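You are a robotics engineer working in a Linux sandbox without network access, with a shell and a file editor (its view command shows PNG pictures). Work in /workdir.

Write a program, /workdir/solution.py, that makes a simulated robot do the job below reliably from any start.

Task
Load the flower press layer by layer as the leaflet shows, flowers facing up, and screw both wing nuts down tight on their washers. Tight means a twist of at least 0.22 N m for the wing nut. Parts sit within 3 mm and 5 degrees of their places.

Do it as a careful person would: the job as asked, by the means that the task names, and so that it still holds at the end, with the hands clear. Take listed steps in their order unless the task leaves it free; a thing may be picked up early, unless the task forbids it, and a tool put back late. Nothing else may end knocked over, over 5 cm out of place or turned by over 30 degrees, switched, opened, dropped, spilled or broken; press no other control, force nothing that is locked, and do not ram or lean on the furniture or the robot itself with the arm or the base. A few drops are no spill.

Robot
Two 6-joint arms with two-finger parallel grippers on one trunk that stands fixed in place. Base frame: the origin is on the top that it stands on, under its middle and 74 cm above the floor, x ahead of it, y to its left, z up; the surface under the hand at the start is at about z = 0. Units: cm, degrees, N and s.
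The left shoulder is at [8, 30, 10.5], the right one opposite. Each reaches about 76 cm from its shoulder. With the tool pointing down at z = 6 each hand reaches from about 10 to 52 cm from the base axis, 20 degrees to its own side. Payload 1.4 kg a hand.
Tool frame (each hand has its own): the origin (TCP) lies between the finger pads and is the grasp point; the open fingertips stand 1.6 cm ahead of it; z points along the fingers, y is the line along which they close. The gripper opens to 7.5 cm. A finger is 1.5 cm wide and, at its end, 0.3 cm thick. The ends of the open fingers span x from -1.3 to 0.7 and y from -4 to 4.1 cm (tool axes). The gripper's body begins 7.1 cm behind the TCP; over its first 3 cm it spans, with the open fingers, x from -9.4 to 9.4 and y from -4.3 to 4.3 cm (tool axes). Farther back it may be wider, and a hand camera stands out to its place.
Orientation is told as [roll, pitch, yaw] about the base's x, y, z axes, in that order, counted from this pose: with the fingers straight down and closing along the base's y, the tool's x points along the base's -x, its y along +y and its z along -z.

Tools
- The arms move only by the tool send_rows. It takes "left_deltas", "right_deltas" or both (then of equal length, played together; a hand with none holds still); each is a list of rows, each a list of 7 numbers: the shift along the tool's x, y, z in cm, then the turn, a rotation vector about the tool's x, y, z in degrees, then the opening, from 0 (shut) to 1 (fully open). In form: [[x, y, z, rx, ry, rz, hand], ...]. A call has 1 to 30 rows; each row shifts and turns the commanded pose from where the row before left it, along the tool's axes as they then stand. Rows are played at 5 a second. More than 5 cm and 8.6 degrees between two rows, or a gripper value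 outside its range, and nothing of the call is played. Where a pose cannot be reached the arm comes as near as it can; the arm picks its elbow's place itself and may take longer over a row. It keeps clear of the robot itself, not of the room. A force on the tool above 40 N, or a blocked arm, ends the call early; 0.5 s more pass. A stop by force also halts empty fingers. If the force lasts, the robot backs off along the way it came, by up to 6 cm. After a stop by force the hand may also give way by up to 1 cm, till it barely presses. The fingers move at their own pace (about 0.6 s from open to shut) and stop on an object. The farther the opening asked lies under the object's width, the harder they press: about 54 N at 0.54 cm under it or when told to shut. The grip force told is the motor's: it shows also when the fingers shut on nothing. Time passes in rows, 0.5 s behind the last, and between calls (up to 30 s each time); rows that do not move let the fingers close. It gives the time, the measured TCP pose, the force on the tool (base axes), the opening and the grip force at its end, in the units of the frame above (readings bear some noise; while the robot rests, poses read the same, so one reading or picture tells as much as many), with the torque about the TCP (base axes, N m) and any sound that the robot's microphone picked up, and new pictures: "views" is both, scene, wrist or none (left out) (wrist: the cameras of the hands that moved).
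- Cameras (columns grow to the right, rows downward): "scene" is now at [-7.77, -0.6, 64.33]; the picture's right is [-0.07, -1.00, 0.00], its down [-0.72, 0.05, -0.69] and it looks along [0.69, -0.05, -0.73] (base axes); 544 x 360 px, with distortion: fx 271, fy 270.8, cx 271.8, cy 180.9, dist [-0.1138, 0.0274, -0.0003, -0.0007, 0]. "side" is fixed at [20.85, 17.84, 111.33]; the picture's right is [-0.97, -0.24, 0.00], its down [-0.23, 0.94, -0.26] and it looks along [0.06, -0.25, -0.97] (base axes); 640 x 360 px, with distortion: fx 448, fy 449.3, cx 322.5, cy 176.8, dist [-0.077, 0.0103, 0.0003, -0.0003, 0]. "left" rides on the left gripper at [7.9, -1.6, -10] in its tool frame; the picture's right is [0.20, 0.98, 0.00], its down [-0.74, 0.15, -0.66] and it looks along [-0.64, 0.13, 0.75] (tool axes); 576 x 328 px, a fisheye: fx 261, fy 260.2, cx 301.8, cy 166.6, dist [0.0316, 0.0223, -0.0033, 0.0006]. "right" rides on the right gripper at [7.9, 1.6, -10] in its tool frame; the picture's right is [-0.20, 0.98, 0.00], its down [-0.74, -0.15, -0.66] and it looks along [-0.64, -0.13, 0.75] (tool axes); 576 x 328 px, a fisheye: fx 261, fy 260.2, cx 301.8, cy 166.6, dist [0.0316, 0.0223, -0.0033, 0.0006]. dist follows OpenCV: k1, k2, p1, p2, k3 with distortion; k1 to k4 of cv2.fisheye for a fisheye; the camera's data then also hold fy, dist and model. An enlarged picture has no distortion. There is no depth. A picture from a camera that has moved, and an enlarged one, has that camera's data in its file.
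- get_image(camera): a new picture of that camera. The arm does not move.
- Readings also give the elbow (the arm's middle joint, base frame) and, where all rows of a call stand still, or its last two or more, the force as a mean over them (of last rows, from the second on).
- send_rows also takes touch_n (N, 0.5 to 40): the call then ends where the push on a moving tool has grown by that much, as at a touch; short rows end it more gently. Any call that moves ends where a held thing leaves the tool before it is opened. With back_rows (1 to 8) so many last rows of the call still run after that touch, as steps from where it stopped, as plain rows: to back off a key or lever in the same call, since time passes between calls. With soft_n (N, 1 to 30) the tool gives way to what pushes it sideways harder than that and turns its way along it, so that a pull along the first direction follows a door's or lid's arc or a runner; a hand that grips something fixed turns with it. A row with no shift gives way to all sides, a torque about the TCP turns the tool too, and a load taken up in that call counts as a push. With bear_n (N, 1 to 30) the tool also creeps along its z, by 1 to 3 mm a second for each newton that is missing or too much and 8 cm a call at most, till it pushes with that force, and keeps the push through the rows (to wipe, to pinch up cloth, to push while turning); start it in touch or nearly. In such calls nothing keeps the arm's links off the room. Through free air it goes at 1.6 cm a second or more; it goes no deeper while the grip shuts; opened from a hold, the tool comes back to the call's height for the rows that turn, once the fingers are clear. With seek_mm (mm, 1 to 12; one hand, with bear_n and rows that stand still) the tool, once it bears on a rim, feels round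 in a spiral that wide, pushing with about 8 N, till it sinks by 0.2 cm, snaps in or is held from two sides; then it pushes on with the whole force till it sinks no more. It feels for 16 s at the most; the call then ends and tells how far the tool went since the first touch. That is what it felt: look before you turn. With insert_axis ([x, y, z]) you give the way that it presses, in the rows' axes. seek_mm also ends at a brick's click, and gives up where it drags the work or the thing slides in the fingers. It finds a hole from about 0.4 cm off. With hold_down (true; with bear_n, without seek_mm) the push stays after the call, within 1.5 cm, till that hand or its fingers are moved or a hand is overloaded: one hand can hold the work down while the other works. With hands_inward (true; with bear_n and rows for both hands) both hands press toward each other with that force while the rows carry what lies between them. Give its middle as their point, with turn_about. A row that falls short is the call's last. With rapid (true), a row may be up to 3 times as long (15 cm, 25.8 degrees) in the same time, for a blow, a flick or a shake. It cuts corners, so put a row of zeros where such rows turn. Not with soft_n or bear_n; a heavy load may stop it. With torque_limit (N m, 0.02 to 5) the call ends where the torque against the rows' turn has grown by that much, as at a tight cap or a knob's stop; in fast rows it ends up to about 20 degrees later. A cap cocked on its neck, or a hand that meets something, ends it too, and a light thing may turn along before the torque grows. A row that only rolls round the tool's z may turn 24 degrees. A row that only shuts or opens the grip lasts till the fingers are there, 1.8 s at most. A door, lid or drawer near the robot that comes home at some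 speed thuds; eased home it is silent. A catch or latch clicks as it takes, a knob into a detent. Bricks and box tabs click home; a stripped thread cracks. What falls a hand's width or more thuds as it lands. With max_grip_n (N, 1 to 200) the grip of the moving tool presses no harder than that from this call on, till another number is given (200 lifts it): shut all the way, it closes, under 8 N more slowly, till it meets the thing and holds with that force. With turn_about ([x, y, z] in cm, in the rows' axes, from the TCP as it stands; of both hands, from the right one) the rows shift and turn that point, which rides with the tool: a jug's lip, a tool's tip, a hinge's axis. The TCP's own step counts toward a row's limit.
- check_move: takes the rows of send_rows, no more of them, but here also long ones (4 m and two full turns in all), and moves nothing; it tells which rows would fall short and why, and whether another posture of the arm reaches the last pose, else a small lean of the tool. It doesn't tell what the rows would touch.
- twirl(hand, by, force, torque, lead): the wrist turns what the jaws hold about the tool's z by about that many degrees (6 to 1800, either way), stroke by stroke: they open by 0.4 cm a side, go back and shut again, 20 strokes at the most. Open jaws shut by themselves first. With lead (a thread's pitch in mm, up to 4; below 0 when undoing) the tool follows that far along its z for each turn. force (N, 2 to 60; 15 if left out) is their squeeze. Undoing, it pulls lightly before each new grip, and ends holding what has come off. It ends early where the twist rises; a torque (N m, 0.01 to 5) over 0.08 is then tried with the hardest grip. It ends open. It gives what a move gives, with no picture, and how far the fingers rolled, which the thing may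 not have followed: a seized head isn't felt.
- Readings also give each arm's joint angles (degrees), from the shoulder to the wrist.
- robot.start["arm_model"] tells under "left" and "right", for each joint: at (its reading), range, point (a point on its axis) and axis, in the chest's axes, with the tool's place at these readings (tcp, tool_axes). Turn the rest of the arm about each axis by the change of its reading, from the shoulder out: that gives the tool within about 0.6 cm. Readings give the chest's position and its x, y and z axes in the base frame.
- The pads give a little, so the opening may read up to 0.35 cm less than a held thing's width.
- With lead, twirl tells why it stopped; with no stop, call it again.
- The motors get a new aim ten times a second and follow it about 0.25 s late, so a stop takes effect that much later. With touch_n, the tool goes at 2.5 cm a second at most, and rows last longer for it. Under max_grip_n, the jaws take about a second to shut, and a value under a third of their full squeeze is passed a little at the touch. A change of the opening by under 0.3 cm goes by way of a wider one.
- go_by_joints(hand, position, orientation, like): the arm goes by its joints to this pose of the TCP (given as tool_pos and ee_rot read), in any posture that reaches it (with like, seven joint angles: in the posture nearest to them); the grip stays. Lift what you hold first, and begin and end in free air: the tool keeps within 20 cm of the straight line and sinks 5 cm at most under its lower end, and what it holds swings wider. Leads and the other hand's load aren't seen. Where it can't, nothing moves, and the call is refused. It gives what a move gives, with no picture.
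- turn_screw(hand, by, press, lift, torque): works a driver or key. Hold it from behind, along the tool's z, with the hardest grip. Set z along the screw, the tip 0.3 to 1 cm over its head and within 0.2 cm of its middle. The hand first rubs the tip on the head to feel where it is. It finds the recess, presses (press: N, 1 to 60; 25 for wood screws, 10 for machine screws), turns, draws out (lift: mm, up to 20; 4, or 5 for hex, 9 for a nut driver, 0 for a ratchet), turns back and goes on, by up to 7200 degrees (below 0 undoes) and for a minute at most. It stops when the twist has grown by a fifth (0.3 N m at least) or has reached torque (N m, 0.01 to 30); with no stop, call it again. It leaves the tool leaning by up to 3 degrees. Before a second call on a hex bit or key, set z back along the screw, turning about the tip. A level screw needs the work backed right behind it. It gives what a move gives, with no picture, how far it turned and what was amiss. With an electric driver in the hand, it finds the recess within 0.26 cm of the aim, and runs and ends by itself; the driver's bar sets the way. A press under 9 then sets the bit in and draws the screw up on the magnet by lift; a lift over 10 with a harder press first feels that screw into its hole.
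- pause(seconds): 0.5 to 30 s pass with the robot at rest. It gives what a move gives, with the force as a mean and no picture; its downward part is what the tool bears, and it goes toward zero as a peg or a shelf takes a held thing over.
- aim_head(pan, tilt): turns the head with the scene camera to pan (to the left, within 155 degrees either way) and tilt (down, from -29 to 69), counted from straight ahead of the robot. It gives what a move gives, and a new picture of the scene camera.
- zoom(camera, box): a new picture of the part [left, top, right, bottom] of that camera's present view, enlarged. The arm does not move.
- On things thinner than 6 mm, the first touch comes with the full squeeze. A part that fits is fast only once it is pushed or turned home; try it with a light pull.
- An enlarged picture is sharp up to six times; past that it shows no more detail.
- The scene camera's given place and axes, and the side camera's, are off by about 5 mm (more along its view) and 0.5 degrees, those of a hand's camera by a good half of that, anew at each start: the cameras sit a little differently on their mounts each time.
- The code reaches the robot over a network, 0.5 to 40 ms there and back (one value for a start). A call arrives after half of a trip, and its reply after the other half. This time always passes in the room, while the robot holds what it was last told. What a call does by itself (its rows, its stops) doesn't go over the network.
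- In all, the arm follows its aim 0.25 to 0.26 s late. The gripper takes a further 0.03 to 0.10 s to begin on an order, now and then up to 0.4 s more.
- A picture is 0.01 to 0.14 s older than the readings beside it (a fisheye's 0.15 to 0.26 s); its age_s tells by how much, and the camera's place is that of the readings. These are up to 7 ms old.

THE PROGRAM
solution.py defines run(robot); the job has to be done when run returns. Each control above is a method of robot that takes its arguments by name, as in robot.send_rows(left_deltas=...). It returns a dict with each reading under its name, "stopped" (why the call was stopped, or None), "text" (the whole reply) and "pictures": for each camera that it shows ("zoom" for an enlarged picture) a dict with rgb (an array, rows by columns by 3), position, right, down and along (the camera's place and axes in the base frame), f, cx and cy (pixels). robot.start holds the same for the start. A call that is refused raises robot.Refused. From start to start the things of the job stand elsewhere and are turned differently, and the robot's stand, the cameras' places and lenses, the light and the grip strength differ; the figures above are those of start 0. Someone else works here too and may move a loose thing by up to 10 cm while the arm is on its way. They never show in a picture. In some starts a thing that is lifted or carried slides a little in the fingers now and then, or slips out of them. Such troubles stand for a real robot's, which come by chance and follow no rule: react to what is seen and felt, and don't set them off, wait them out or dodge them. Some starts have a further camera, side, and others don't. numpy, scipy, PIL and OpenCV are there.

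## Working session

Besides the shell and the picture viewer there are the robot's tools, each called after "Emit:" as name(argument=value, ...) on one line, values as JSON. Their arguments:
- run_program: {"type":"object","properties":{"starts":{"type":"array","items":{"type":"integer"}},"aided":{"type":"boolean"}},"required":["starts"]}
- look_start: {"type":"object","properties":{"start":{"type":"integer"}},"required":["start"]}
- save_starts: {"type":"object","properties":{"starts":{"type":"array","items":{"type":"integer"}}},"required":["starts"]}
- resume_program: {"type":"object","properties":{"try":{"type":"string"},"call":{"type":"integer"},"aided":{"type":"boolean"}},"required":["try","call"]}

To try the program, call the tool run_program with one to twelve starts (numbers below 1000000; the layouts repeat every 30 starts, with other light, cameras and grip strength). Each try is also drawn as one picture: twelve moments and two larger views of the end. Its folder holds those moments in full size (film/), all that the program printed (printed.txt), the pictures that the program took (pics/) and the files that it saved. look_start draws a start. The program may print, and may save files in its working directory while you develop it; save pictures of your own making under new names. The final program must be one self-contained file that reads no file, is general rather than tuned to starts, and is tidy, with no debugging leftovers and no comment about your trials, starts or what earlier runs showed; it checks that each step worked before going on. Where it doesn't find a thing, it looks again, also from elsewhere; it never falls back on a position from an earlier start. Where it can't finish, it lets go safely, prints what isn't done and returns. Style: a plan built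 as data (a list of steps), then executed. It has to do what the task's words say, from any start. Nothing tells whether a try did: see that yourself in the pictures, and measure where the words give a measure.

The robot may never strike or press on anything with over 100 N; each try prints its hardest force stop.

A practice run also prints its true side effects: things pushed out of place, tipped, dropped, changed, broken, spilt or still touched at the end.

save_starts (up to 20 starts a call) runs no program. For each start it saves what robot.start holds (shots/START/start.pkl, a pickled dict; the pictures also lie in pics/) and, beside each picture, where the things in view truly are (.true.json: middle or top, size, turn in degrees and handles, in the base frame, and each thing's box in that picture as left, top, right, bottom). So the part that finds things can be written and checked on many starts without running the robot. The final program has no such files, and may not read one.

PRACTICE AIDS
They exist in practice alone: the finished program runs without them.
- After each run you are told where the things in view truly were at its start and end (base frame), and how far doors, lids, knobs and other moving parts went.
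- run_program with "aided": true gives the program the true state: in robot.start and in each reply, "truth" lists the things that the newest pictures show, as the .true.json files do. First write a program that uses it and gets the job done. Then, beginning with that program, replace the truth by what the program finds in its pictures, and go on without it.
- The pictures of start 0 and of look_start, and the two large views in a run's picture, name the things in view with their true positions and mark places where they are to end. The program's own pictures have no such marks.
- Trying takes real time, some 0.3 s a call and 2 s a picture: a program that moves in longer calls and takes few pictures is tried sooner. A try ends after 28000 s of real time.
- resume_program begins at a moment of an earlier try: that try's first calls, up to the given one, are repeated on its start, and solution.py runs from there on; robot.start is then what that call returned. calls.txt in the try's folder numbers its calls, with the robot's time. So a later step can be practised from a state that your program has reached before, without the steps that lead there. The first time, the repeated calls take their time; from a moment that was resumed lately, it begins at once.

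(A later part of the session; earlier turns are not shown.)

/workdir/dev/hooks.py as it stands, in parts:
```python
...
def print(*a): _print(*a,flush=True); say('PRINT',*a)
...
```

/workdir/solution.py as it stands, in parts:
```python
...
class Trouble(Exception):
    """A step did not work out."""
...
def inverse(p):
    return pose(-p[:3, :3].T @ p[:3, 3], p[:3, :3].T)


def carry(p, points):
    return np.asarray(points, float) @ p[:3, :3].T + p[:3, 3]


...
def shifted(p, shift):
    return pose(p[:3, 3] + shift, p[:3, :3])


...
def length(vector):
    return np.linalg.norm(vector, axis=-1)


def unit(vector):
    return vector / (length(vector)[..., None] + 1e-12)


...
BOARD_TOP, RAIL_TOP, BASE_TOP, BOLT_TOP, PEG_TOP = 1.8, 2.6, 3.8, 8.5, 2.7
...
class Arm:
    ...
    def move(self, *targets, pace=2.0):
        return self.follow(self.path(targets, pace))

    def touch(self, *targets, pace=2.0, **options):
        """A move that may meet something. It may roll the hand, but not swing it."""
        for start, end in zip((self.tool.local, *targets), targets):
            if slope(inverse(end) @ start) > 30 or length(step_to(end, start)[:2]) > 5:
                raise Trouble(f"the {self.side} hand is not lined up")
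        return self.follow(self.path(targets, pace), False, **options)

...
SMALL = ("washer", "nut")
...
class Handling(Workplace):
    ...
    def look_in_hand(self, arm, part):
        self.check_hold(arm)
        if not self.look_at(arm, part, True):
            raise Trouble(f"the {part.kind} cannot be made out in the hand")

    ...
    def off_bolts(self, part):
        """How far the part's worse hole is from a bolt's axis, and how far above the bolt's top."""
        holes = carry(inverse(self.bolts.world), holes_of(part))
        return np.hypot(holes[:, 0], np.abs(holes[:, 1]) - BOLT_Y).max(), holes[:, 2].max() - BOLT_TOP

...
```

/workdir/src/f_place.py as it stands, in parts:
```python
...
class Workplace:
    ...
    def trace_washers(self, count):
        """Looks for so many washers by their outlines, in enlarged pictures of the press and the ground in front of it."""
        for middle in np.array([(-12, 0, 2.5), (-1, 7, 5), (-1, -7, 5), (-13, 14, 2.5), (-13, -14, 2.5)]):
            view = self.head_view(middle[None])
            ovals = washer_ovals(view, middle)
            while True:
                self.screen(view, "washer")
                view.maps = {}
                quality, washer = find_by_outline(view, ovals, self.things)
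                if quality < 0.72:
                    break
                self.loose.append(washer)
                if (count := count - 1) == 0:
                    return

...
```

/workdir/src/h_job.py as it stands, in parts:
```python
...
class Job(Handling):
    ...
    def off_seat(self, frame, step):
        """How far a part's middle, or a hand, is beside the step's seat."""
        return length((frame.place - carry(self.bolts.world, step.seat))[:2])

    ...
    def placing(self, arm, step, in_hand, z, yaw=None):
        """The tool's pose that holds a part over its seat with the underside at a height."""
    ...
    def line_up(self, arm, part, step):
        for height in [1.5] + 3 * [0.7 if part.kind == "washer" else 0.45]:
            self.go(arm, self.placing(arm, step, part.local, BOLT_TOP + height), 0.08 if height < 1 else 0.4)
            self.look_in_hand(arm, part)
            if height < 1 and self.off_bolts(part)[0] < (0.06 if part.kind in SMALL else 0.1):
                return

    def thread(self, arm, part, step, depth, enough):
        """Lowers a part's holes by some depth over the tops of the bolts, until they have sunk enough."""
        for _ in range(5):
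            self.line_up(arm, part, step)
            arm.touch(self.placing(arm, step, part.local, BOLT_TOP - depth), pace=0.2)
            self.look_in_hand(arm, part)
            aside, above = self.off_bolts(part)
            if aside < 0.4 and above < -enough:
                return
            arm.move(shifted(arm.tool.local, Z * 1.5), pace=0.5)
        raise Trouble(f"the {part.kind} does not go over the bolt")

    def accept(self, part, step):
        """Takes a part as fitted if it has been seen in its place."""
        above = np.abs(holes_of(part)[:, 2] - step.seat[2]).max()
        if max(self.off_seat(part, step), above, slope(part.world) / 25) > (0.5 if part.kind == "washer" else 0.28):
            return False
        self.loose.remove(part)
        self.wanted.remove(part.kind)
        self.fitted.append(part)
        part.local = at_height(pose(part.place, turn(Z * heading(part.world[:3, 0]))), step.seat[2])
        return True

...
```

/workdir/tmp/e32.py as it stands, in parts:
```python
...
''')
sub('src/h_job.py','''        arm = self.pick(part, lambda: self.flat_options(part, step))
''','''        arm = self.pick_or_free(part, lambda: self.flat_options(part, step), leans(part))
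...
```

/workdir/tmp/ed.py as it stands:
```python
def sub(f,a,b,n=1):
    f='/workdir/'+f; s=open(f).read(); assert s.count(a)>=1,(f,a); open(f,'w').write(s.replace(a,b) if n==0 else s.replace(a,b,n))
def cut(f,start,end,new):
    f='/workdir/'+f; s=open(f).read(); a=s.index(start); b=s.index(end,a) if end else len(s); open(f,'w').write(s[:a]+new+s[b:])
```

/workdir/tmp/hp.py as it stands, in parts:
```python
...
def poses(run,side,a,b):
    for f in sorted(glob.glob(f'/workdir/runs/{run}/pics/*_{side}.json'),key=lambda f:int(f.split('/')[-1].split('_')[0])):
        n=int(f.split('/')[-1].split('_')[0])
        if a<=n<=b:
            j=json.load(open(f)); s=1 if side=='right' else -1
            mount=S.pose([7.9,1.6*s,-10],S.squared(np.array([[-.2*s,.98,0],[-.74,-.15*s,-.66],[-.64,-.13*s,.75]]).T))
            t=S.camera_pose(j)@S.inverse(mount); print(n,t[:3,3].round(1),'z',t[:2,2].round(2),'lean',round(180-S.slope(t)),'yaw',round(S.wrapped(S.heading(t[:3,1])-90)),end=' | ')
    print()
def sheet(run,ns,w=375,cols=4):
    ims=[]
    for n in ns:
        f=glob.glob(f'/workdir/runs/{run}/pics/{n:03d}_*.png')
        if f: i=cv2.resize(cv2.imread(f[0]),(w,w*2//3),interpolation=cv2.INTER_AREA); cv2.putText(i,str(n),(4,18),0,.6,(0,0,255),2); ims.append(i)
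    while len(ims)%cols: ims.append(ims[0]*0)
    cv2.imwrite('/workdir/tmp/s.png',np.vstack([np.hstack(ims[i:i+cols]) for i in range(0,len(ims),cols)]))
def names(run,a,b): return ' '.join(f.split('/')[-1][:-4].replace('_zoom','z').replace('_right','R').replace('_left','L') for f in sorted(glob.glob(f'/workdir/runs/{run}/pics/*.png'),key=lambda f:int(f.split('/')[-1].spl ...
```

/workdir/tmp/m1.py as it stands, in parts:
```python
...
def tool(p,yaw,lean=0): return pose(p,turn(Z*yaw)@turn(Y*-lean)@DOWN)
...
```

```bash
cd /workdir/tmp; sed -i 's/if quality < 0.72:/if quality < 0.74:/' ../src/f_place.py; python3 -c "
from hp import *
r='043_start3030'
print(names(r,160,420)); poses(r,'left',160,420)"; grep -n go_by ../runs/043_start3030/calls.txt | head -20
```

```text
160R 161z 164R 165z 167R 168z 171R 172z 176R 177z 182R 185R 191R 192z 195R 196z 203R 204z 209R 210z 212R 213z 218R 219z 223R 226R 231R 232z 239R 240z 246R 247z 250R 251z 255R 256z 260R 265R 270R 271z 278R 279z 285R 286z 293R 294z 296R 297z 301R 302z 306R 310R 316R 317z 320R 321z 324R 325z 329R 330z 335L 341L 353z 354z 355z 356z 360L 363L 369L 370z 377L 378z 380L 381z 385L 386z 392R 396R 401R 402z 414R 415z 417R 418z
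335 [46.8 18.   6.6] z [-0.03 -0.37] lean 22 yaw -87 | 341 [47.  16.7  4.2] z [-0.04 -0.36] lean 21 yaw -88 | 360 [47.1 15.6  7.6] z [-0.03 -0.51] lean 31 yaw -89 | 363 [47.1 15.5  4.5] z [-0.04 -0.52] lean 31 yaw -89 | 369 [ 37.4 -10.   10.1] z [-0.04 -0.48] lean 29 yaw -88 | 377 [37.8 -9.6 10.3] z [-0.03 -0.49] lean 29 yaw -88 | 380 [37.7 -9.8  9. ] z [-0.03 -0.47] lean 28 yaw -88 | 385 [ 37.  -10.1  12.4] z [-0.03 -0.48] lean 29 yaw -88 | 
2:2 2.8 s go_by_joints
4:4 5.7 s go_by_joints
25:25 55.6 s go_by_joints
40:40 90.1 s go_by_joints
49:49 110.3 s go_by_joints
299:299 582.4 s go_by_joints
360:360 707.3 s go_by_joints
509:509 922.8 s go_by_joints
654:654 1232.9 s go_by_joints
697:697 1309.2 s go_by_joints
738:738 1372.2 s go_by_joints
842:842 1616.4 s go_by_joints
```

```bash
cd /workdir/tmp; python3 -c "
from hp import *
r='043_start3030'
sheet(r,[335,341,353,354,360,363,369,370])"; sed -n '286,312p' ../runs/043_start3030/calls.txt | tr '\n' ';'
```

```text
286 553.4 s send_rows;287 553.5 s check_move;288 558.7 s send_rows;289 561.0 s send_rows;290 561.0 s get_image;291 564.0 s send_rows;292 566.3 s send_rows;293 568.6 s send_rows;294 571.0 s send_rows;295 571.0 s get_image;296 574.1 s send_rows;297 576.2 s send_rows;298 581.6 s send_rows;299 582.4 s go_by_joints;300 587.8 s send_rows;301 590.4 s send_rows;302 592.1 s send_rows;303 594.7 s send_rows;304 596.2 s send_rows;305 601.2 s send_rows;306 601.3 s zoom;307 601.3 s zoom;308 603.4 s zoom;309 604.1 s zoom;310 605.0 s check_move;311 610.2 s send_rows;312 612.5 s send_rows;
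```

View /workdir/tmp/s.png

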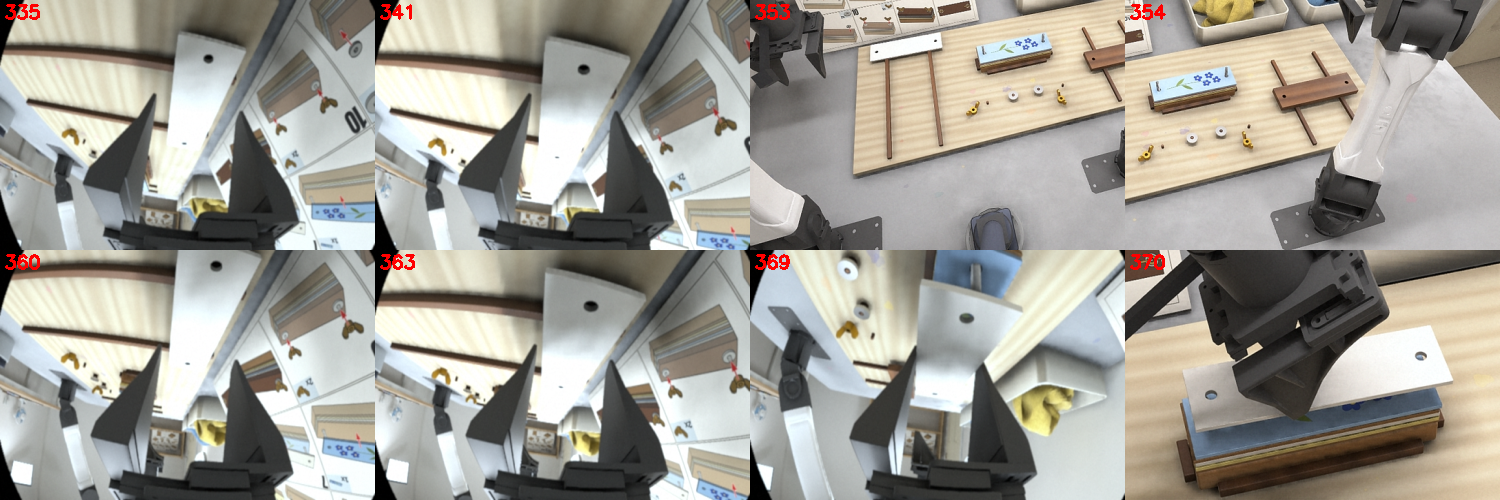

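```bash
cd /workdir/tmp; cat > e36.py <<'EOF'
from ed import *
sub('src/h_job.py','''            if height < 1 and self.off_bolts(part)[0] < (0.06 if part.kind in SMALL else 0.1):
                return
''','''            if height < 1 and (self.off_seat(part, step) < 0.06 if part.kind in SMALL else self.off_bolts(part)[0] < 0.1):
                return
''')
cut('src/h_job.py','    def thread(','    def accept(','''    def thread(self, arm, part, step, depth, enough):
        """Lowers a part's holes over the tops of the bolts until they have sunk enough. After a miss it aims against it."""
        aimed = step
        for _ in range(5):
            self.line_up(arm, part, aimed)
            arm.touch(self.placing(arm, aimed, part.local, BOLT_TOP - depth), pace=0.2)
            self.look_in_hand(arm, part)
            aside, above = self.off_bolts(part)
            if aside < 0.4 and above < -enough:
                return
            if part.kind in SMALL:
                miss = (carry(inverse(self.bolts.world), part.place) - step.seat) * [1, 1, 0]
                aimed = step._replace(seat=step.seat - unit(miss) * min(0.09, length(miss) / 2))
            arm.move(shifted(arm.tool.local, Z * 1.5), pace=0.5)
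        raise Trouble(f"the {part.kind} does not go over the bolt")

''')
EOF
python3 e36.py; cd ..; cat src/*.py > solution.py; python3 -m pyflakes solution.py 2>/dev/null; python3 -c "import solution"; awk 'length>125' solution.py; cp solution.py tmp/final_v3.py
```

```text
(no output)
```

Emit:
run_program(starts=[3062,3066,3067,3070,3072,3075,3079,3080,3082,3085,3086,3088])

```text
start 3062: the program ran to its end; ended at 1510 s after 818 calls; force stops 0; side effects: none; picture: runs/046_start3062/film.png
truly, at the start (base frame, cm): press card middle [30.7, 17.5, 2.8], turned -90.0 degrees; yellow flower sheet middle [38.9, -33.5, 2.8], turned -90.0 degrees; white blotter middle [38.9, 17.5, 2.8], turned -90.0 degrees; press card middle [22.5, -33.5, 2.8], turned -90.0 degrees; blue flower sheet middle [22.5, 17.5, 2.8], turned -90.0 degrees; white blotter middle [47.1, 17.5, 2.8], turned -90.0 degrees; press plate middle [30.7, -33.5, 3.2], turned -90.0 degrees; press washer middle [26.5, -5.0, 2.9], turned -90.0 degrees; press washer middle [26.5, -11.0, 2.9], turned -90.0 degrees; wing nut middle [19.0, -1.4, 2.9], turned 16.0 degrees; wing nut middle [28.6, -17.1, 2.9], turned -171.0 degrees; press base middle [37.5, -8.0, 5.1], turned -90.0 degrees; flower press leaflet middle [63.0, 22.0, 13.3], turned -90.0 degrees; yellow painting shirt middle [62.1, -23.9, 3.8], its own corners (two of the hem, then the upper outer ends) [[64.4, -20.9, 0.5], [63.4, -26.7, 0.5], [65.3, -33.4, 0.5], [57.8, -18.9, 0.5]], the middle of its top edge [61.7, -27.4, 6.4], 18% lying open; drawing board middle [34.5, -8.0, 1.5], turned -90.0 degrees; washing basket middle [62.7, -25.0, 3.0], turned -90.0 degrees
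truly, at the end (base frame, cm): press card middle [37.4, -8.1, 4.0], turned -91.0 degrees; yellow flower sheet middle [37.4, -8.1, 4.4], turned -91.0 degrees; white blotter middle [37.4, -8.1, 4.8], turned -91.0 degrees; press card middle [37.4, -8.0, 5.2], turned -91.0 degrees; blue flower sheet middle [37.4, -8.0, 5.6], turned -91.0 degrees; white blotter middle [37.4, -7.9, 6.0], turned -90.0 degrees; press plate middle [37.5, -7.9, 6.8], turned -90.0 degrees; press washer middle [37.5, -0.7, 7.5], turned -91.0 degrees; press washer middle [37.4, -15.3, 7.5], turned -89.0 degrees; wing nut middle [37.6, -0.7, 8.7], turned -11.0 degrees; wing nut middle [37.5, -15.3, 8.7], turned 152.0 degrees; flower press leaflet middle [63.0, 22.0, 13.3], turned -90.0 degrees; washing basket middle [62.7, -54.0, 3.0], turned -90.0 degrees; blue painting shirt middle [63.3, -55.1, 3.8], its own corners (two of the hem, then the upper outer ends) [[61.0, -58.1, 0.5], [62.0, -52.3, 0.5], [60.1, -45.6, 0.5], [67.6, -60.1, 0.5]], the middle of its top edge [63.7, -51.6, 6.4], 17% lying open; yellow painting shirt middle [62.1, -23.9, 3.8], its own corners (two of the hem, then the upper outer ends) [[64.4, -20.9, 0.5], [63.4, -26.7, 0.5], [65.3, -33.4, 0.5], [57.8, -18.9, 0.5]], the middle of its top edge [61.7, -27.4, 6.4], 18% lying open; washing basket middle [62.7, -25.0, 3.0], turned -90.0 degrees
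The left nut is tight; the wrist read 0.56 N m.
The right nut is tight; the wrist read 0.53 N m.

start 3066: the program ran to its end; ended at 1419 s after 783 calls; force stops 0; side effects: none; picture: runs/046_start3066/film.png
truly, at the start (base frame, cm): press card middle [30.7, 22.5, 2.8], turned -90.0 degrees; yellow flower sheet middle [38.9, -28.5, 2.8], turned -90.0 degrees; white blotter middle [38.9, 22.5, 2.8], turned -90.0 degrees; press card middle [22.5, -28.5, 2.8], turned -90.0 degrees; blue flower sheet middle [22.5, 22.5, 2.8], turned -90.0 degrees; white blotter middle [47.1, 22.5, 2.8], turned -90.0 degrees; press plate middle [30.7, -28.5, 3.2], turned -90.0 degrees; press washer middle [26.5, 0.0, 2.9], turned -90.0 degrees; press washer middle [26.5, -6.0, 2.9], turned -90.0 degrees; wing nut middle [20.5, 7.0, 2.9], turned 102.0 degrees; wing nut middle [25.3, -16.2, 2.9], turned 130.0 degrees; flower press leaflet middle [63.0, 27.0, 13.3], turned -90.0 degrees; yellow painting shirt middle [62.1, -18.9, 3.8], its own corners (two of the hem, then the upper outer ends) [[64.4, -15.9, 0.5], [63.4, -21.7, 0.5], [65.3, -28.4, 0.5], [57.8, -13.9, 0.5]], the middle of its top edge [61.7, -22.4, 6.4], 18% lying open; washing basket middle [62.7, -20.0, 3.0], turned -90.0 degrees; press base middle [37.5, -3.0, 5.1], turned -90.0 degrees; drawing board middle [34.5, -3.0, 1.5], turned -90.0 degrees
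truly, at the end (base frame, cm): press card middle [37.6, -2.9, 4.0], turned -90.0 degrees; yellow flower sheet middle [37.6, -3.1, 4.4], turned -90.0 degrees; white blotter middle [37.6, -3.1, 4.8], turned -90.0 degrees; press card middle [37.6, -3.1, 5.2], turned -90.0 degrees; blue flower sheet middle [37.4, -3.0, 5.6], turned -90.0 degrees; white blotter middle [37.5, -2.9, 6.0], turned -90.0 degrees; press plate middle [37.5, -3.0, 6.8], turned -91.0 degrees; press washer middle [37.6, 4.3, 7.5], turned -92.0 degrees; press washer middle [37.5, -10.3, 7.5], turned -89.0 degrees; wing nut middle [37.6, 4.4, 8.7], turned 86.0 degrees; wing nut middle [37.4, -10.2, 8.7], turned 157.0 degrees; flower press leaflet middle [63.0, 27.0, 13.3], turned -90.0 degrees; washing basket middle [62.7, -49.0, 3.0], turned -90.0 degrees; blue painting shirt middle [63.3, -50.1, 3.8], its own corners (two of the hem, then the upper outer ends) [[61.0, -53.1, 0.5], [62.0, -47.3, 0.5], [60.1, -40.6, 0.5], [67.6, -55.1, 0.5]], the middle of its top edge [63.7, -46.6, 6.4], 17% lying open; yellow painting shirt middle [62.1, -18.9, 3.8], its own corners (two of the hem, then the upper outer ends) [[64.4, -15.9, 0.5], [63.4, -21.7, 0.5], [65.3, -28.4, 0.5], [57.8, -13.9, 0.5]], the middle of its top edge [61.7, -22.4, 6.4], 18% lying open; washing basket middle [62.7, -20.0, 3.0], turned -90.0 degrees
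screw_on nut: the nut does not go over the bolt.
The left nut is tight; the wrist read 0.55 N m.
The right nut is tight; the wrist read 0.54 N m.

start 3067: the program ran to its end; ended at 1370 s after 742 calls; force stops 0; side effects: none; picture: runs/046_start3067/film.png
truly, at the start (base frame, cm): press card middle [30.7, 22.5, 2.8], turned -90.0 degrees; yellow flower sheet middle [38.9, -28.5, 2.8], turned -90.0 degrees; white blotter middle [38.9, 22.5, 2.8], turned -90.0 degrees; press card middle [22.5, -28.5, 2.8], turned -90.0 degrees; blue flower sheet middle [22.5, 22.5, 2.8], turned -90.0 degrees; white blotter middle [47.1, 22.5, 2.8], turned -90.0 degrees; press plate middle [30.7, -28.5, 3.2], turned -90.0 degrees; press washer middle [26.5, 0.0, 2.9], turned -90.0 degrees; press washer middle [26.5, -6.0, 2.9], turned -90.0 degrees; wing nut middle [23.9, 5.4, 2.9], turned 73.0 degrees; wing nut middle [13.3, -16.6, 0.6], turned 113.0 degrees; flower press leaflet middle [63.0, 27.0, 13.3], turned -90.0 degrees; yellow painting shirt middle [62.1, -18.9, 3.8], its own corners (two of the hem, then the upper outer ends) [[64.4, -15.9, 0.5], [63.4, -21.7, 0.5], [65.3, -28.4, 0.5], [57.8, -13.9, 0.5]], the middle of its top edge [61.7, -22.4, 6.4], 18% lying open; washing basket middle [62.7, -20.0, 3.0], turned -90.0 degrees; press base middle [37.5, -3.0, 5.1], turned -90.0 degrees; drawing board middle [34.5, -3.0, 1.5], turned -90.0 degrees
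truly, at the end (base frame, cm): press card middle [37.5, -2.9, 4.0], turned -91.0 degrees; yellow flower sheet middle [37.5, -2.9, 4.4], turned -91.0 degrees; white blotter middle [37.5, -2.9, 4.8], turned -91.0 degrees; press card middle [37.5, -3.0, 5.2], turned -91.0 degrees; blue flower sheet middle [37.4, -2.9, 5.6], turned -91.0 degrees; white blotter middle [37.4, -2.9, 6.0], turned -91.0 degrees; press plate middle [37.4, -2.9, 6.8], turned -91.0 degrees; press washer middle [37.5, 4.4, 7.5], turned -68.0 degrees; press washer middle [37.5, -10.2, 7.5], turned -89.0 degrees; wing nut middle [37.6, 4.4, 8.7], turned 88.0 degrees; wing nut middle [37.4, -10.2, 8.7], turned -26.0 degrees; flower press leaflet middle [63.0, 27.0, 13.3], turned -90.0 degrees; washing basket middle [62.7, -49.0, 3.0], turned -90.0 degrees; blue painting shirt middle [63.3, -50.1, 3.8], its own corners (two of the hem, then the upper outer ends) [[61.0, -53.1, 0.5], [62.0, -47.3, 0.5], [60.1, -40.6, 0.5], [67.6, -55.1, 0.5]], the middle of its top edge [63.7, -46.6, 6.4], 17% lying open; yellow painting shirt middle [62.1, -18.9, 3.8], its own corners (two of the hem, then the upper outer ends) [[64.4, -15.9, 0.5], [63.4, -21.7, 0.5], [65.3, -28.4, 0.5], [57.8, -13.9, 0.5]], the middle of its top edge [61.7, -22.4, 6.4], 18% lying open; washing basket middle [62.7, -20.0, 3.0], turned -90.0 degrees
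The left nut is tight; the wrist read 0.57 N m.
The right nut is tight; the wrist read 0.51 N m.

start 3070: the program ran to its end; ended at 1263 s after 659 calls; force stops 0; side effects: none; picture: runs/046_start3070/film.png
truly, at the start (base frame, cm): press card middle [30.7, 22.5, 2.8], turned -90.0 degrees; yellow flower sheet middle [38.9, -28.5, 2.8], turned -90.0 degrees; white blotter middle [38.9, 22.5, 2.8], turned -90.0 degrees; press card middle [22.5, -28.5, 2.8], turned -90.0 degrees; blue flower sheet middle [22.5, 22.5, 2.8], turned -90.0 degrees; white blotter middle [47.1, 22.5, 2.8], turned -90.0 degrees; press plate middle [30.7, -28.5, 3.2], turned -90.0 degrees; press washer middle [26.5, 0.0, 2.9], turned -90.0 degrees; press washer middle [26.5, -6.0, 2.9], turned -90.0 degrees; wing nut middle [21.6, 5.6, 2.9], turned -44.0 degrees; wing nut middle [23.8, -11.2, 2.9], turned -93.0 degrees; flower press leaflet middle [63.0, 27.0, 13.3], turned -90.0 degrees; yellow painting shirt middle [62.1, -18.9, 3.8], its own corners (two of the hem, then the upper outer ends) [[64.4, -15.9, 0.5], [63.4, -21.7, 0.5], [65.3, -28.4, 0.5], [57.8, -13.9, 0.5]], the middle of its top edge [61.7, -22.4, 6.4], 18% lying open; washing basket middle [62.7, -20.0, 3.0], turned -90.0 degrees; press base middle [37.5, -3.0, 5.1], turned -90.0 degrees; drawing board middle [34.5, -3.0, 1.5], turned -90.0 degrees
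truly, at the end (base frame, cm): press card middle [37.5, -3.0, 4.0], turned -90.0 degrees; yellow flower sheet middle [37.6, -3.0, 4.4], turned -90.0 degrees; white blotter middle [37.5, -3.0, 4.8], turned -90.0 degrees; press card middle [37.5, -2.9, 5.2], turned -91.0 degrees; blue flower sheet middle [37.4, -2.8, 5.6], turned -90.0 degrees; white blotter middle [37.5, -3.0, 6.0], turned -90.0 degrees; press plate middle [37.5, -3.1, 6.8], turned -90.0 degrees; press washer middle [37.6, 4.3, 7.5], turned -92.0 degrees; press washer middle [37.4, -10.2, 7.5], turned -89.0 degrees; wing nut middle [37.6, 4.4, 8.7], turned -89.0 degrees; wing nut middle [37.4, -10.2, 8.7], turned -22.0 degrees; flower press leaflet middle [63.0, 27.0, 13.3], turned -90.0 degrees; washing basket middle [62.7, -49.0, 3.0], turned -90.0 degrees; blue painting shirt middle [63.3, -50.1, 3.8], its own corners (two of the hem, then the upper outer ends) [[61.0, -53.1, 0.5], [62.0, -47.3, 0.5], [60.1, -40.6, 0.5], [67.6, -55.1, 0.5]], the middle of its top edge [63.7, -46.6, 6.4], 17% lying open; yellow painting shirt middle [62.1, -18.9, 3.8], its own corners (two of the hem, then the upper outer ends) [[64.4, -15.9, 0.5], [63.4, -21.7, 0.5], [65.3, -28.4, 0.5], [57.8, -13.9, 0.5]], the middle of its top edge [61.7, -22.4, 6.4], 18% lying open; washing basket middle [62.7, -20.0, 3.0], turned -90.0 degrees
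lay blotter: the blotter cannot be made out in the hand.
The left nut is tight; the wrist read 0.55 N m.
The right nut is tight; the wrist read 0.58 N m.

start 3072: the program ran to its end; ended at 1385 s after 741 calls; force stops 0; side effects: none; picture: runs/046_start3072/film.png
truly, at the start (base frame, cm): press card middle [30.7, 22.5, 2.8], turned -90.0 degrees; yellow flower sheet middle [38.9, -28.5, 2.8], turned -90.0 degrees; white blotter middle [38.9, 22.5, 2.8], turned -90.0 degrees; press card middle [22.5, -28.5, 2.8], turned -90.0 degrees; blue flower sheet middle [22.5, 22.5, 2.8], turned -90.0 degrees; white blotter middle [47.1, 22.5, 2.8], turned -90.0 degrees; press plate middle [30.7, -28.5, 3.2], turned -90.0 degrees; press washer middle [26.5, 0.0, 2.9], turned -90.0 degrees; press washer middle [26.5, -6.0, 2.9], turned -90.0 degrees; wing nut middle [14.4, 11.9, 0.6], turned -136.0 degrees; wing nut middle [22.8, -10.8, 2.9], turned -159.0 degrees; flower press leaflet middle [63.0, 27.0, 13.3], turned -90.0 degrees; yellow painting shirt middle [62.1, -18.9, 3.8], its own corners (two of the hem, then the upper outer ends) [[64.4, -15.9, 0.5], [63.4, -21.7, 0.5], [65.3, -28.4, 0.5], [57.8, -13.9, 0.5]], the middle of its top edge [61.7, -22.4, 6.4], 18% lying open; washing basket middle [62.7, -20.0, 3.0], turned -90.0 degrees; press base middle [37.5, -3.0, 5.1], turned -90.0 degrees; drawing board middle [34.5, -3.0, 1.5], turned -90.0 degrees
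truly, at the end (base frame, cm): press card middle [37.5, -2.8, 4.0], turned -90.0 degrees; yellow flower sheet middle [37.5, -3.0, 4.4], turned -90.0 degrees; white blotter middle [37.4, -3.0, 4.8], turned -90.0 degrees; press card middle [37.5, -2.9, 5.2], turned -90.0 degrees; blue flower sheet middle [37.4, -2.9, 5.6], turned -90.0 degrees; white blotter middle [37.4, -3.0, 6.0], turned -90.0 degrees; press plate middle [37.4, -3.0, 6.8], turned -91.0 degrees; press washer middle [37.5, 4.3, 7.5], turned -92.0 degrees; press washer middle [37.4, -10.3, 7.5], turned -92.0 degrees; wing nut middle [37.6, 4.3, 8.7], turned -90.0 degrees; wing nut middle [37.4, -10.3, 8.7], turned 160.0 degrees; flower press leaflet middle [63.0, 27.0, 13.3], turned -90.0 degrees; washing basket middle [62.7, -49.0, 3.0], turned -90.0 degrees; blue painting shirt middle [63.3, -50.1, 3.8], its own corners (two of the hem, then the upper outer ends) [[61.0, -53.1, 0.5], [62.0, -47.3, 0.5], [60.1, -40.6, 0.5], [67.6, -55.1, 0.5]], the middle of its top edge [63.7, -46.6, 6.4], 17% lying open; yellow painting shirt middle [62.1, -18.9, 3.8], its own corners (two of the hem, then the upper outer ends) [[64.4, -15.9, 0.5], [63.4, -21.7, 0.5], [65.3, -28.4, 0.5], [57.8, -13.9, 0.5]], the middle of its top edge [61.7, -22.4, 6.4], 18% lying open; washing basket middle [62.7, -20.0, 3.0], turned -90.0 degrees
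The left nut is tight; the wrist read 0.53 N m.
The right nut is tight; the wrist read 0.55 N m.

start 3075: the program ran to its end; ended at 1394 s after 771 calls; force stops 0; side effects: none; picture: runs/046_start3075/film.png
truly, at the start (base frame, cm): press card middle [30.7, 32.5, 2.8], turned -90.0 degrees; yellow flower sheet middle [38.9, -18.5, 2.8], turned -90.0 degrees; white blotter middle [38.9, 32.5, 2.8], turned -90.0 degrees; press card middle [22.5, -18.5, 2.8], turned -90.0 degrees; blue flower sheet middle [22.5, 32.5, 2.8], turned -90.0 degrees; white blotter middle [47.1, 32.5, 2.8], turned -90.0 degrees; press plate middle [30.7, -18.5, 3.2], turned -90.0 degrees; press washer middle [26.5, 10.0, 2.9], turned -90.0 degrees; press washer middle [26.5, 4.0, 2.9], turned -90.0 degrees; wing nut middle [15.1, 16.1, 1.1], turned 123.0 degrees; wing nut middle [13.3, 2.5, 1.1], turned -146.0 degrees; flower press leaflet middle [62.8, 36.6, 13.3], turned -90.0 degrees; press base middle [37.5, 7.0, 5.1], turned -90.0 degrees; drawing board middle [34.5, 7.0, 1.5], turned -90.0 degrees; washing basket middle [62.7, -39.0, 3.0], turned -90.0 degrees; blue painting shirt middle [63.3, -40.1, 3.8], its own corners (two of the hem, then the upper outer ends) [[61.0, -43.1, 0.5], [62.0, -37.3, 0.5], [60.1, -30.6, 0.5], [67.6, -45.1, 0.5]], the middle of its top edge [63.7, -36.6, 6.4], 17% lying open
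truly, at the end (base frame, cm): press card middle [37.4, 7.0, 4.0], turned -90.0 degrees; yellow flower sheet middle [37.4, 7.1, 4.4], turned -90.0 degrees; white blotter middle [37.5, 7.1, 4.8], turned -90.0 degrees; press card middle [37.5, 7.1, 5.2], turned -90.0 degrees; blue flower sheet middle [37.5, 7.0, 5.6], turned -90.0 degrees; white blotter middle [37.5, 7.0, 6.0], turned -90.0 degrees; press plate middle [37.4, 7.0, 6.8], turned -90.0 degrees; press washer middle [37.6, 14.3, 7.5], turned -90.0 degrees; press washer middle [37.4, -0.2, 7.5], turned -88.0 degrees; wing nut middle [37.6, 14.3, 8.7], turned -76.0 degrees; wing nut middle [37.4, -0.3, 8.7], turned -95.0 degrees; flower press leaflet middle [62.8, 36.6, 13.3], turned -90.0 degrees; blue painting shirt middle [63.3, -40.1, 3.8], its own corners (two of the hem, then the upper outer ends) [[61.0, -43.1, 0.5], [62.0, -37.3, 0.5], [60.1, -30.6, 0.5], [67.6, -45.1, 0.5]], the middle of its top edge [63.7, -36.6, 6.4], 17% lying open; washing basket middle [62.7, -39.0, 3.0], turned -90.0 degrees; yellow painting shirt middle [62.1, -8.9, 3.8], its own corners (two of the hem, then the upper outer ends) [[64.4, -5.9, 0.5], [63.4, -11.7, 0.5], [65.3, -18.4, 0.5], [57.8, -3.9, 0.5]], the middle of its top edge [61.7, -12.4, 6.4], 18% lying open; washing basket middle [62.7, -10.0, 3.0], turned -90.0 degrees
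screw_on nut: the nut does not go over the bolt.
The left nut is tight; the wrist read 0.55 N m.
The right nut is tight; the wrist read 0.52 N m.

start 3079: the program ran to its end; ended at 1293 s after 717 calls; force stops 0; side effects: none; picture: runs/046_start3079/film.png
truly, at the start (base frame, cm): press card middle [30.7, 12.5, 2.8], turned -90.0 degrees; yellow flower sheet middle [38.9, -38.5, 2.8], turned -90.0 degrees; white blotter middle [38.9, 12.5, 2.8], turned -90.0 degrees; press card middle [22.5, -38.5, 2.8], turned -90.0 degrees; blue flower sheet middle [22.5, 12.5, 2.8], turned -90.0 degrees; white blotter middle [47.1, 12.5, 2.8], turned -90.0 degrees; press plate middle [30.7, -38.5, 3.2], turned -90.0 degrees; press washer middle [26.5, -10.0, 2.9], turned -90.0 degrees; press washer middle [26.5, -16.0, 2.9], turned -90.0 degrees; wing nut middle [21.3, -2.6, 2.9], turned 73.0 degrees; wing nut middle [17.3, -17.6, 1.2], turned -115.0 degrees; press base middle [37.5, -13.0, 5.1], turned -90.0 degrees; drawing board middle [34.5, -13.0, 1.5], turned -90.0 degrees; yellow painting shirt middle [62.1, -28.9, 3.8], its own corners (two of the hem, then the upper outer ends) [[64.4, -25.9, 0.5], [63.4, -31.7, 0.5], [65.3, -38.4, 0.5], [57.8, -23.9, 0.5]], the middle of its top edge [61.7, -32.4, 6.4], 18% lying open; washing basket middle [62.7, -30.0, 3.0], turned -90.0 degrees; flower press leaflet middle [63.0, 17.0, 13.3], turned -90.0 degrees
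truly, at the end (base frame, cm): press card middle [37.5, -13.1, 4.0], turned -91.0 degrees; yellow flower sheet middle [37.5, -13.1, 4.4], turned -91.0 degrees; white blotter middle [37.4, -13.1, 4.8], turned -91.0 degrees; press card middle [37.4, -12.9, 5.2], turned -91.0 degrees; blue flower sheet middle [37.5, -13.0, 5.6], turned -91.0 degrees; white blotter middle [37.4, -13.1, 6.0], turned -91.0 degrees; press plate middle [37.5, -13.0, 6.8], turned -91.0 degrees; press washer middle [37.5, -5.7, 7.5], turned -91.0 degrees; press washer middle [37.4, -20.3, 7.5], turned -92.0 degrees; wing nut middle [37.6, -5.7, 8.7], turned 164.0 degrees; wing nut middle [37.4, -20.3, 8.7], turned -37.0 degrees; flower press leaflet middle [63.0, 17.0, 13.3], turned -90.0 degrees; washing basket middle [62.7, -59.0, 3.0], turned -90.0 degrees; blue painting shirt middle [63.3, -60.1, 3.8], its own corners (two of the hem, then the upper outer ends) [[61.0, -63.1, 0.5], [62.0, -57.3, 0.5], [60.1, -50.6, 0.5], [67.6, -65.1, 0.5]], the middle of its top edge [63.7, -56.6, 6.4], 17% lying open; yellow painting shirt middle [62.1, -28.9, 3.8], its own corners (two of the hem, then the upper outer ends) [[64.4, -25.9, 0.5], [63.4, -31.7, 0.5], [65.3, -38.4, 0.5], [57.8, -23.9, 0.5]], the middle of its top edge [61.7, -32.4, 6.4], 18% lying open; washing basket middle [62.7, -30.0, 3.0], turned -90.0 degrees
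screw_on nut: the nut leans on something.
The left nut is tight; the wrist read 0.51 N m.
The right nut is tight; the wrist read 0.55 N m.

start 3080: the program ran to its end; ended at 1378 s after 745 calls; force stops 0; side effects: none; picture: runs/046_start3080/film.png
truly, at the start (base frame, cm): press card middle [30.7, 22.5, 2.8], turned -90.0 degrees; yellow flower sheet middle [38.9, -28.5, 2.8], turned -90.0 degrees; white blotter middle [38.9, 22.5, 2.8], turned -90.0 degrees; press card middle [22.5, -28.5, 2.8], turned -90.0 degrees; blue flower sheet middle [22.5, 22.5, 2.8], turned -90.0 degrees; white blotter middle [47.1, 22.5, 2.8], turned -90.0 degrees; press plate middle [30.7, -28.5, 3.2], turned -90.0 degrees; press washer middle [26.5, 0.0, 2.9], turned -90.0 degrees; press washer middle [26.5, -6.0, 2.9], turned -90.0 degrees; wing nut middle [15.5, 4.6, 0.7], turned 131.0 degrees; wing nut middle [19.7, -12.3, 2.9], turned 71.0 degrees; flower press leaflet middle [63.1, 27.3, 13.3], turned -90.0 degrees; yellow painting shirt middle [62.1, -18.9, 3.8], its own corners (two of the hem, then the upper outer ends) [[64.4, -15.9, 0.5], [63.4, -21.7, 0.5], [65.3, -28.4, 0.5], [57.8, -13.9, 0.5]], the middle of its top edge [61.7, -22.4, 6.4], 18% lying open; washing basket middle [62.7, -20.0, 3.0], turned -90.0 degrees; press base middle [37.5, -3.0, 5.1], turned -90.0 degrees; drawing board middle [34.5, -3.0, 1.5], turned -90.0 degrees
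truly, at the end (base frame, cm): press card middle [37.6, -2.9, 4.0], turned -91.0 degrees; yellow flower sheet middle [37.6, -2.9, 4.4], turned -91.0 degrees; white blotter middle [37.6, -2.9, 4.8], turned -91.0 degrees; press card middle [37.6, -2.9, 5.2], turned -91.0 degrees; blue flower sheet middle [37.4, -2.9, 5.6], turned -91.0 degrees; white blotter middle [37.6, -3.0, 6.0], turned -90.0 degrees; press plate middle [37.4, -3.0, 6.8], turned -91.0 degrees; press washer middle [37.6, 4.4, 7.5], turned -88.0 degrees; press washer middle [37.5, -10.2, 7.5], turned -89.0 degrees; wing nut middle [37.6, 4.4, 8.7], turned 85.0 degrees; wing nut middle [37.4, -10.2, 8.7], turned 158.0 degrees; flower press leaflet middle [63.1, 27.3, 13.3], turned -90.0 degrees; washing basket middle [62.7, -49.0, 3.0], turned -90.0 degrees; blue painting shirt middle [63.3, -50.1, 3.8], its own corners (two of the hem, then the upper outer ends) [[61.0, -53.1, 0.5], [62.0, -47.3, 0.5], [60.1, -40.6, 0.5], [67.6, -55.1, 0.5]], the middle of its top edge [63.7, -46.6, 6.4], 17% lying open; yellow painting shirt middle [62.1, -18.9, 3.8], its own corners (two of the hem, then the upper outer ends) [[64.4, -15.9, 0.5], [63.4, -21.7, 0.5], [65.3, -28.4, 0.5], [57.8, -13.9, 0.5]], the middle of its top edge [61.7, -22.4, 6.4], 18% lying open; washing basket middle [62.7, -20.0, 3.0], turned -90.0 degrees
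screw_on nut: the nut is not where it was.
The left nut is tight; the wrist read 0.57 N m.
The right nut is tight; the wrist read 0.51 N m.

start 3082: the program ran to its end; ended at 1133 s after 606 calls; force stops 0; side effects: none; picture: runs/046_start3082/film.png
truly, at the start (base frame, cm): press card middle [30.7, 22.5, 2.8], turned -90.0 degrees; yellow flower sheet middle [38.9, -28.5, 2.8], turned -90.0 degrees; white blotter middle [38.9, 22.5, 2.8], turned -90.0 degrees; press card middle [22.5, -28.5, 2.8], turned -90.0 degrees; blue flower sheet middle [22.5, 22.5, 2.8], turned -90.0 degrees; white blotter middle [47.1, 22.5, 2.8], turned -90.0 degrees; press plate middle [30.7, -28.5, 3.2], turned -90.0 degrees; press washer middle [26.5, 0.0, 2.9], turned -90.0 degrees; press washer middle [26.5, -6.0, 2.9], turned -90.0 degrees; wing nut middle [16.0, 8.0, 1.1], turned -114.0 degrees; wing nut middle [19.5, -9.9, 2.9], turned -74.0 degrees; flower press leaflet middle [63.0, 27.0, 13.3], turned -90.0 degrees; yellow painting shirt middle [62.1, -18.9, 3.8], its own corners (two of the hem, then the upper outer ends) [[64.4, -15.9, 0.5], [63.4, -21.7, 0.5], [65.3, -28.4, 0.5], [57.8, -13.9, 0.5]], the middle of its top edge [61.7, -22.4, 6.4], 18% lying open; washing basket middle [62.7, -20.0, 3.0], turned -90.0 degrees; press base middle [37.5, -3.0, 5.1], turned -90.0 degrees; drawing board middle [34.5, -3.0, 1.5], turned -90.0 degrees
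truly, at the end (base frame, cm): press card middle [37.4, -3.1, 4.0], turned -91.0 degrees; yellow flower sheet middle [37.5, -2.9, 4.4], turned -91.0 degrees; white blotter middle [37.6, -2.9, 4.8], turned -91.0 degrees; press card middle [37.5, -3.0, 5.2], turned -91.0 degrees; blue flower sheet middle [37.5, -2.9, 5.6], turned -90.0 degrees; white blotter middle [37.5, -2.9, 6.0], turned -90.0 degrees; press plate middle [37.4, -3.0, 6.8], turned -91.0 degrees; press washer middle [37.5, 4.3, 7.5], turned -90.0 degrees; press washer middle [37.4, -10.3, 7.5], turned -89.0 degrees; wing nut middle [37.6, 4.3, 8.7], turned -94.0 degrees; wing nut middle [37.4, -10.3, 8.7], turned -21.0 degrees; flower press leaflet middle [63.0, 27.0, 13.3], turned -90.0 degrees; washing basket middle [62.7, -49.0, 3.0], turned -90.0 degrees; blue painting shirt middle [63.3, -50.1, 3.8], its own corners (two of the hem, then the upper outer ends) [[61.0, -53.1, 0.5], [62.0, -47.3, 0.5], [60.1, -40.6, 0.5], [67.6, -55.1, 0.5]], the middle of its top edge [63.7, -46.6, 6.4], 17% lying open; yellow painting shirt middle [62.1, -18.9, 3.8], its own corners (two of the hem, then the upper outer ends) [[64.4, -15.9, 0.5], [63.4, -21.7, 0.5], [65.3, -28.4, 0.5], [57.8, -13.9, 0.5]], the middle of its top edge [61.7, -22.4, 6.4], 18% lying open; washing basket middle [62.7, -20.0, 3.0], turned -90.0 degrees
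screw_on nut: the nut is not where it was.
The left nut is tight; the wrist read 0.58 N m.
The right nut is tight; the wrist read 0.53 N m.

start 3085: the program ran to its end; ended at 1129 s after 636 calls; force stops 0; side effects: none; picture: runs/046_start3085/film.png
truly, at the start (base frame, cm): press card middle [25.7, 17.5, 2.8], turned -90.0 degrees; yellow flower sheet middle [33.9, -33.5, 2.8], turned -90.0 degrees; white blotter middle [33.9, 17.5, 2.8], turned -90.0 degrees; press card middle [17.5, -33.5, 2.8], turned -90.0 degrees; blue flower sheet middle [17.5, 17.5, 2.8], turned -90.0 degrees; white blotter middle [42.1, 17.5, 2.8], turned -90.0 degrees; press plate middle [25.7, -33.5, 3.2], turned -90.0 degrees; press washer middle [21.5, -5.0, 2.9], turned -90.0 degrees; press washer middle [21.5, -11.0, 2.9], turned -90.0 degrees; wing nut middle [11.1, -1.6, 1.1], turned -56.0 degrees; wing nut middle [15.7, -17.1, 2.9], turned -54.0 degrees; flower press leaflet middle [57.3, 22.4, 13.3], turned -90.0 degrees; yellow painting shirt middle [57.1, -23.9, 3.8], its own corners (two of the hem, then the upper outer ends) [[59.4, -20.9, 0.5], [58.4, -26.7, 0.5], [60.3, -33.4, 0.5], [52.8, -18.9, 0.5]], the middle of its top edge [56.7, -27.4, 6.4], 18% lying open; washing basket middle [57.7, -25.0, 3.0], turned -90.0 degrees; press base middle [32.5, -8.0, 5.1], turned -90.0 degrees; drawing board middle [29.5, -8.0, 1.5], turned -90.0 degrees
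truly, at the end (base frame, cm): press card middle [32.4, -8.1, 4.0], turned -90.0 degrees; yellow flower sheet middle [32.6, -8.1, 4.4], turned -91.0 degrees; white blotter middle [32.4, -8.1, 4.8], turned -90.0 degrees; press card middle [32.4, -8.0, 5.2], turned 89.0 degrees; blue flower sheet middle [32.5, -8.1, 5.6], turned -90.0 degrees; white blotter middle [32.5, -8.0, 6.0], turned -91.0 degrees; press plate middle [32.4, -8.0, 6.8], turned -91.0 degrees; press washer middle [32.5, -0.8, 7.5], turned -91.0 degrees; press washer middle [32.4, -15.3, 7.5], turned -94.0 degrees; wing nut middle [32.6, -0.7, 8.7], turned -4.0 degrees; wing nut middle [32.4, -15.3, 8.7], turned -23.0 degrees; flower press leaflet middle [57.3, 22.4, 13.3], turned -90.0 degrees; washing basket middle [57.7, -54.0, 3.0], turned -90.0 degrees; blue painting shirt middle [58.3, -55.1, 3.8], its own corners (two of the hem, then the upper outer ends) [[56.0, -58.1, 0.5], [57.0, -52.3, 0.5], [55.1, -45.6, 0.5], [62.6, -60.1, 0.5]], the middle of its top edge [58.7, -51.6, 6.4], 17% lying open; yellow painting shirt middle [57.1, -23.9, 3.8], its own corners (two of the hem, then the upper outer ends) [[59.4, -20.9, 0.5], [58.4, -26.7, 0.5], [60.3, -33.4, 0.5], [52.8, -18.9, 0.5]], the middle of its top edge [56.7, -27.4, 6.4], 18% lying open; washing basket middle [57.7, -25.0, 3.0], turned -90.0 degrees
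The left nut is tight; the wrist read 0.50 N m.
The right nut is tight; the wrist read 0.58 N m.

start 3086: the program ran to its end; ended at 1187 s after 625 calls; force stops 0; side effects: none; picture: runs/046_start3086/film.png
truly, at the start (base frame, cm): press card middle [30.7, 22.5, 2.8], turned -90.0 degrees; yellow flower sheet middle [38.9, -28.5, 2.8], turned -90.0 degrees; white blotter middle [38.9, 22.5, 2.8], turned -90.0 degrees; press card middle [22.5, -28.5, 2.8], turned -90.0 degrees; blue flower sheet middle [22.5, 22.5, 2.8], turned -90.0 degrees; white blotter middle [47.1, 22.5, 2.8], turned -90.0 degrees; press plate middle [30.7, -28.5, 3.2], turned -90.0 degrees; press washer middle [26.5, 0.0, 2.9], turned -90.0 degrees; press washer middle [26.5, -6.0, 2.9], turned -90.0 degrees; wing nut middle [28.4, 10.8, 2.9], turned 159.0 degrees; wing nut middle [21.8, -16.7, 2.9], turned 156.0 degrees; flower press leaflet middle [62.6, 27.5, 13.3], turned -89.0 degrees; yellow painting shirt middle [62.1, -18.9, 3.8], its own corners (two of the hem, then the upper outer ends) [[64.4, -15.9, 0.5], [63.4, -21.7, 0.5], [65.3, -28.4, 0.5], [57.8, -13.9, 0.5]], the middle of its top edge [61.7, -22.4, 6.4], 18% lying open; washing basket middle [62.7, -20.0, 3.0], turned -90.0 degrees; press base middle [37.5, -3.0, 5.1], turned -90.0 degrees; drawing board middle [34.5, -3.0, 1.5], turned -90.0 degrees
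truly, at the end (base frame, cm): press card middle [37.4, -2.9, 4.0], turned -90.0 degrees; yellow flower sheet middle [37.5, -2.9, 4.4], turned -90.0 degrees; white blotter middle [37.5, -3.0, 4.8], turned -90.0 degrees; press card middle [37.4, -3.0, 5.2], turned -90.0 degrees; blue flower sheet middle [37.4, -2.9, 5.6], turned -91.0 degrees; white blotter middle [37.5, -3.0, 6.0], turned -90.0 degrees; press plate middle [37.5, -3.0, 6.8], turned -90.0 degrees; press washer middle [37.5, 4.3, 7.5], turned -91.0 degrees; press washer middle [37.5, -10.2, 7.5], turned -89.0 degrees; wing nut middle [37.6, 4.4, 8.7], turned 91.0 degrees; wing nut middle [37.4, -10.2, 8.7], turned 159.0 degrees; flower press leaflet middle [62.6, 27.5, 13.3], turned -89.0 degrees; washing basket middle [62.7, -49.0, 3.0], turned -90.0 degrees; blue painting shirt middle [63.3, -50.1, 3.8], its own corners (two of the hem, then the upper outer ends) [[61.0, -53.1, 0.5], [62.0, -47.3, 0.5], [60.1, -40.6, 0.5], [67.6, -55.1, 0.5]], the middle of its top edge [63.7, -46.6, 6.4], 17% lying open; yellow painting shirt middle [62.1, -18.9, 3.8], its own corners (two of the hem, then the upper outer ends) [[64.4, -15.9, 0.5], [63.4, -21.7, 0.5], [65.3, -28.4, 0.5], [57.8, -13.9, 0.5]], the middle of its top edge [61.7, -22.4, 6.4], 18% lying open; washing basket middle [62.7, -20.0, 3.0], turned -90.0 degrees
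The left nut is tight; the wrist read 0.58 N m.
The right nut is tight; the wrist read 0.54 N m.

start 3088: the program ran to its end; ended at 1222 s after 671 calls; force stops 0; side effects: none; picture: runs/046_start3088/film.png
truly, at the start (base frame, cm): press card middle [30.7, 22.5, 2.8], turned -90.0 degrees; yellow flower sheet middle [38.9, -28.5, 2.8], turned -90.0 degrees; white blotter middle [38.9, 22.5, 2.8], turned -90.0 degrees; press card middle [22.5, -28.5, 2.8], turned -90.0 degrees; blue flower sheet middle [22.5, 22.5, 2.8], turned -90.0 degrees; white blotter middle [47.1, 22.5, 2.8], turned -90.0 degrees; press plate middle [30.7, -28.5, 3.2], turned -90.0 degrees; press washer middle [26.5, 0.0, 2.9], turned -90.0 degrees; press washer middle [26.5, -6.0, 2.9], turned -90.0 degrees; wing nut middle [21.7, 10.1, 2.9], turned -158.0 degrees; wing nut middle [23.2, -12.9, 2.9], turned 56.0 degrees; flower press leaflet middle [62.5, 21.8, 13.3], turned -89.0 degrees; yellow painting shirt middle [62.1, -18.9, 3.8], its own corners (two of the hem, then the upper outer ends) [[64.4, -15.9, 0.5], [63.4, -21.7, 0.5], [65.3, -28.4, 0.5], [57.8, -13.9, 0.5]], the middle of its top edge [61.7, -22.4, 6.4], 18% lying open; washing basket middle [62.7, -20.0, 3.0], turned -90.0 degrees; press base middle [37.5, -3.0, 5.1], turned -90.0 degrees; drawing board middle [34.5, -3.0, 1.5], turned -90.0 degrees
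truly, at the end (base frame, cm): press card middle [37.5, -2.9, 4.0], turned -90.0 degrees; yellow flower sheet middle [37.6, -2.9, 4.4], turned -90.0 degrees; white blotter middle [37.6, -2.9, 4.8], turned -90.0 degrees; press card middle [37.6, -2.9, 5.2], turned -90.0 degrees; blue flower sheet middle [37.6, -2.8, 5.6], turned -90.0 degrees; white blotter middle [37.6, -2.8, 6.0], turned -91.0 degrees; press plate middle [37.4, -2.8, 6.8], turned -91.0 degrees; press washer middle [37.5, 4.3, 7.5], turned -91.0 degrees; press washer middle [37.5, -10.2, 7.5], turned -91.0 degrees; wing nut middle [37.6, 4.4, 8.7], turned -93.0 degrees; wing nut middle [37.4, -10.2, 8.7], turned -24.0 degrees; flower press leaflet middle [62.5, 21.8, 13.3], turned -89.0 degrees; washing basket middle [62.7, -49.0, 3.0], turned -90.0 degrees; blue painting shirt middle [63.3, -50.1, 3.8], its own corners (two of the hem, then the upper outer ends) [[61.0, -53.1, 0.5], [62.0, -47.3, 0.5], [60.1, -40.6, 0.5], [67.6, -55.1, 0.5]], the middle of its top edge [63.7, -46.6, 6.4], 17% lying open; yellow painting shirt middle [62.1, -18.9, 3.8], its own corners (two of the hem, then the upper outer ends) [[64.4, -15.9, 0.5], [63.4, -21.7, 0.5], [65.3, -28.4, 0.5], [57.8, -13.9, 0.5]], the middle of its top edge [61.7, -22.4, 6.4], 18% lying open; washing basket middle [62.7, -20.0, 3.0], turned -90.0 degrees
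screw_on nut: the nut is not where it was.
The left nut is tight; the wrist read 0.52 N m.
The right nut is tight; the wrist read 0.51 N m.
```

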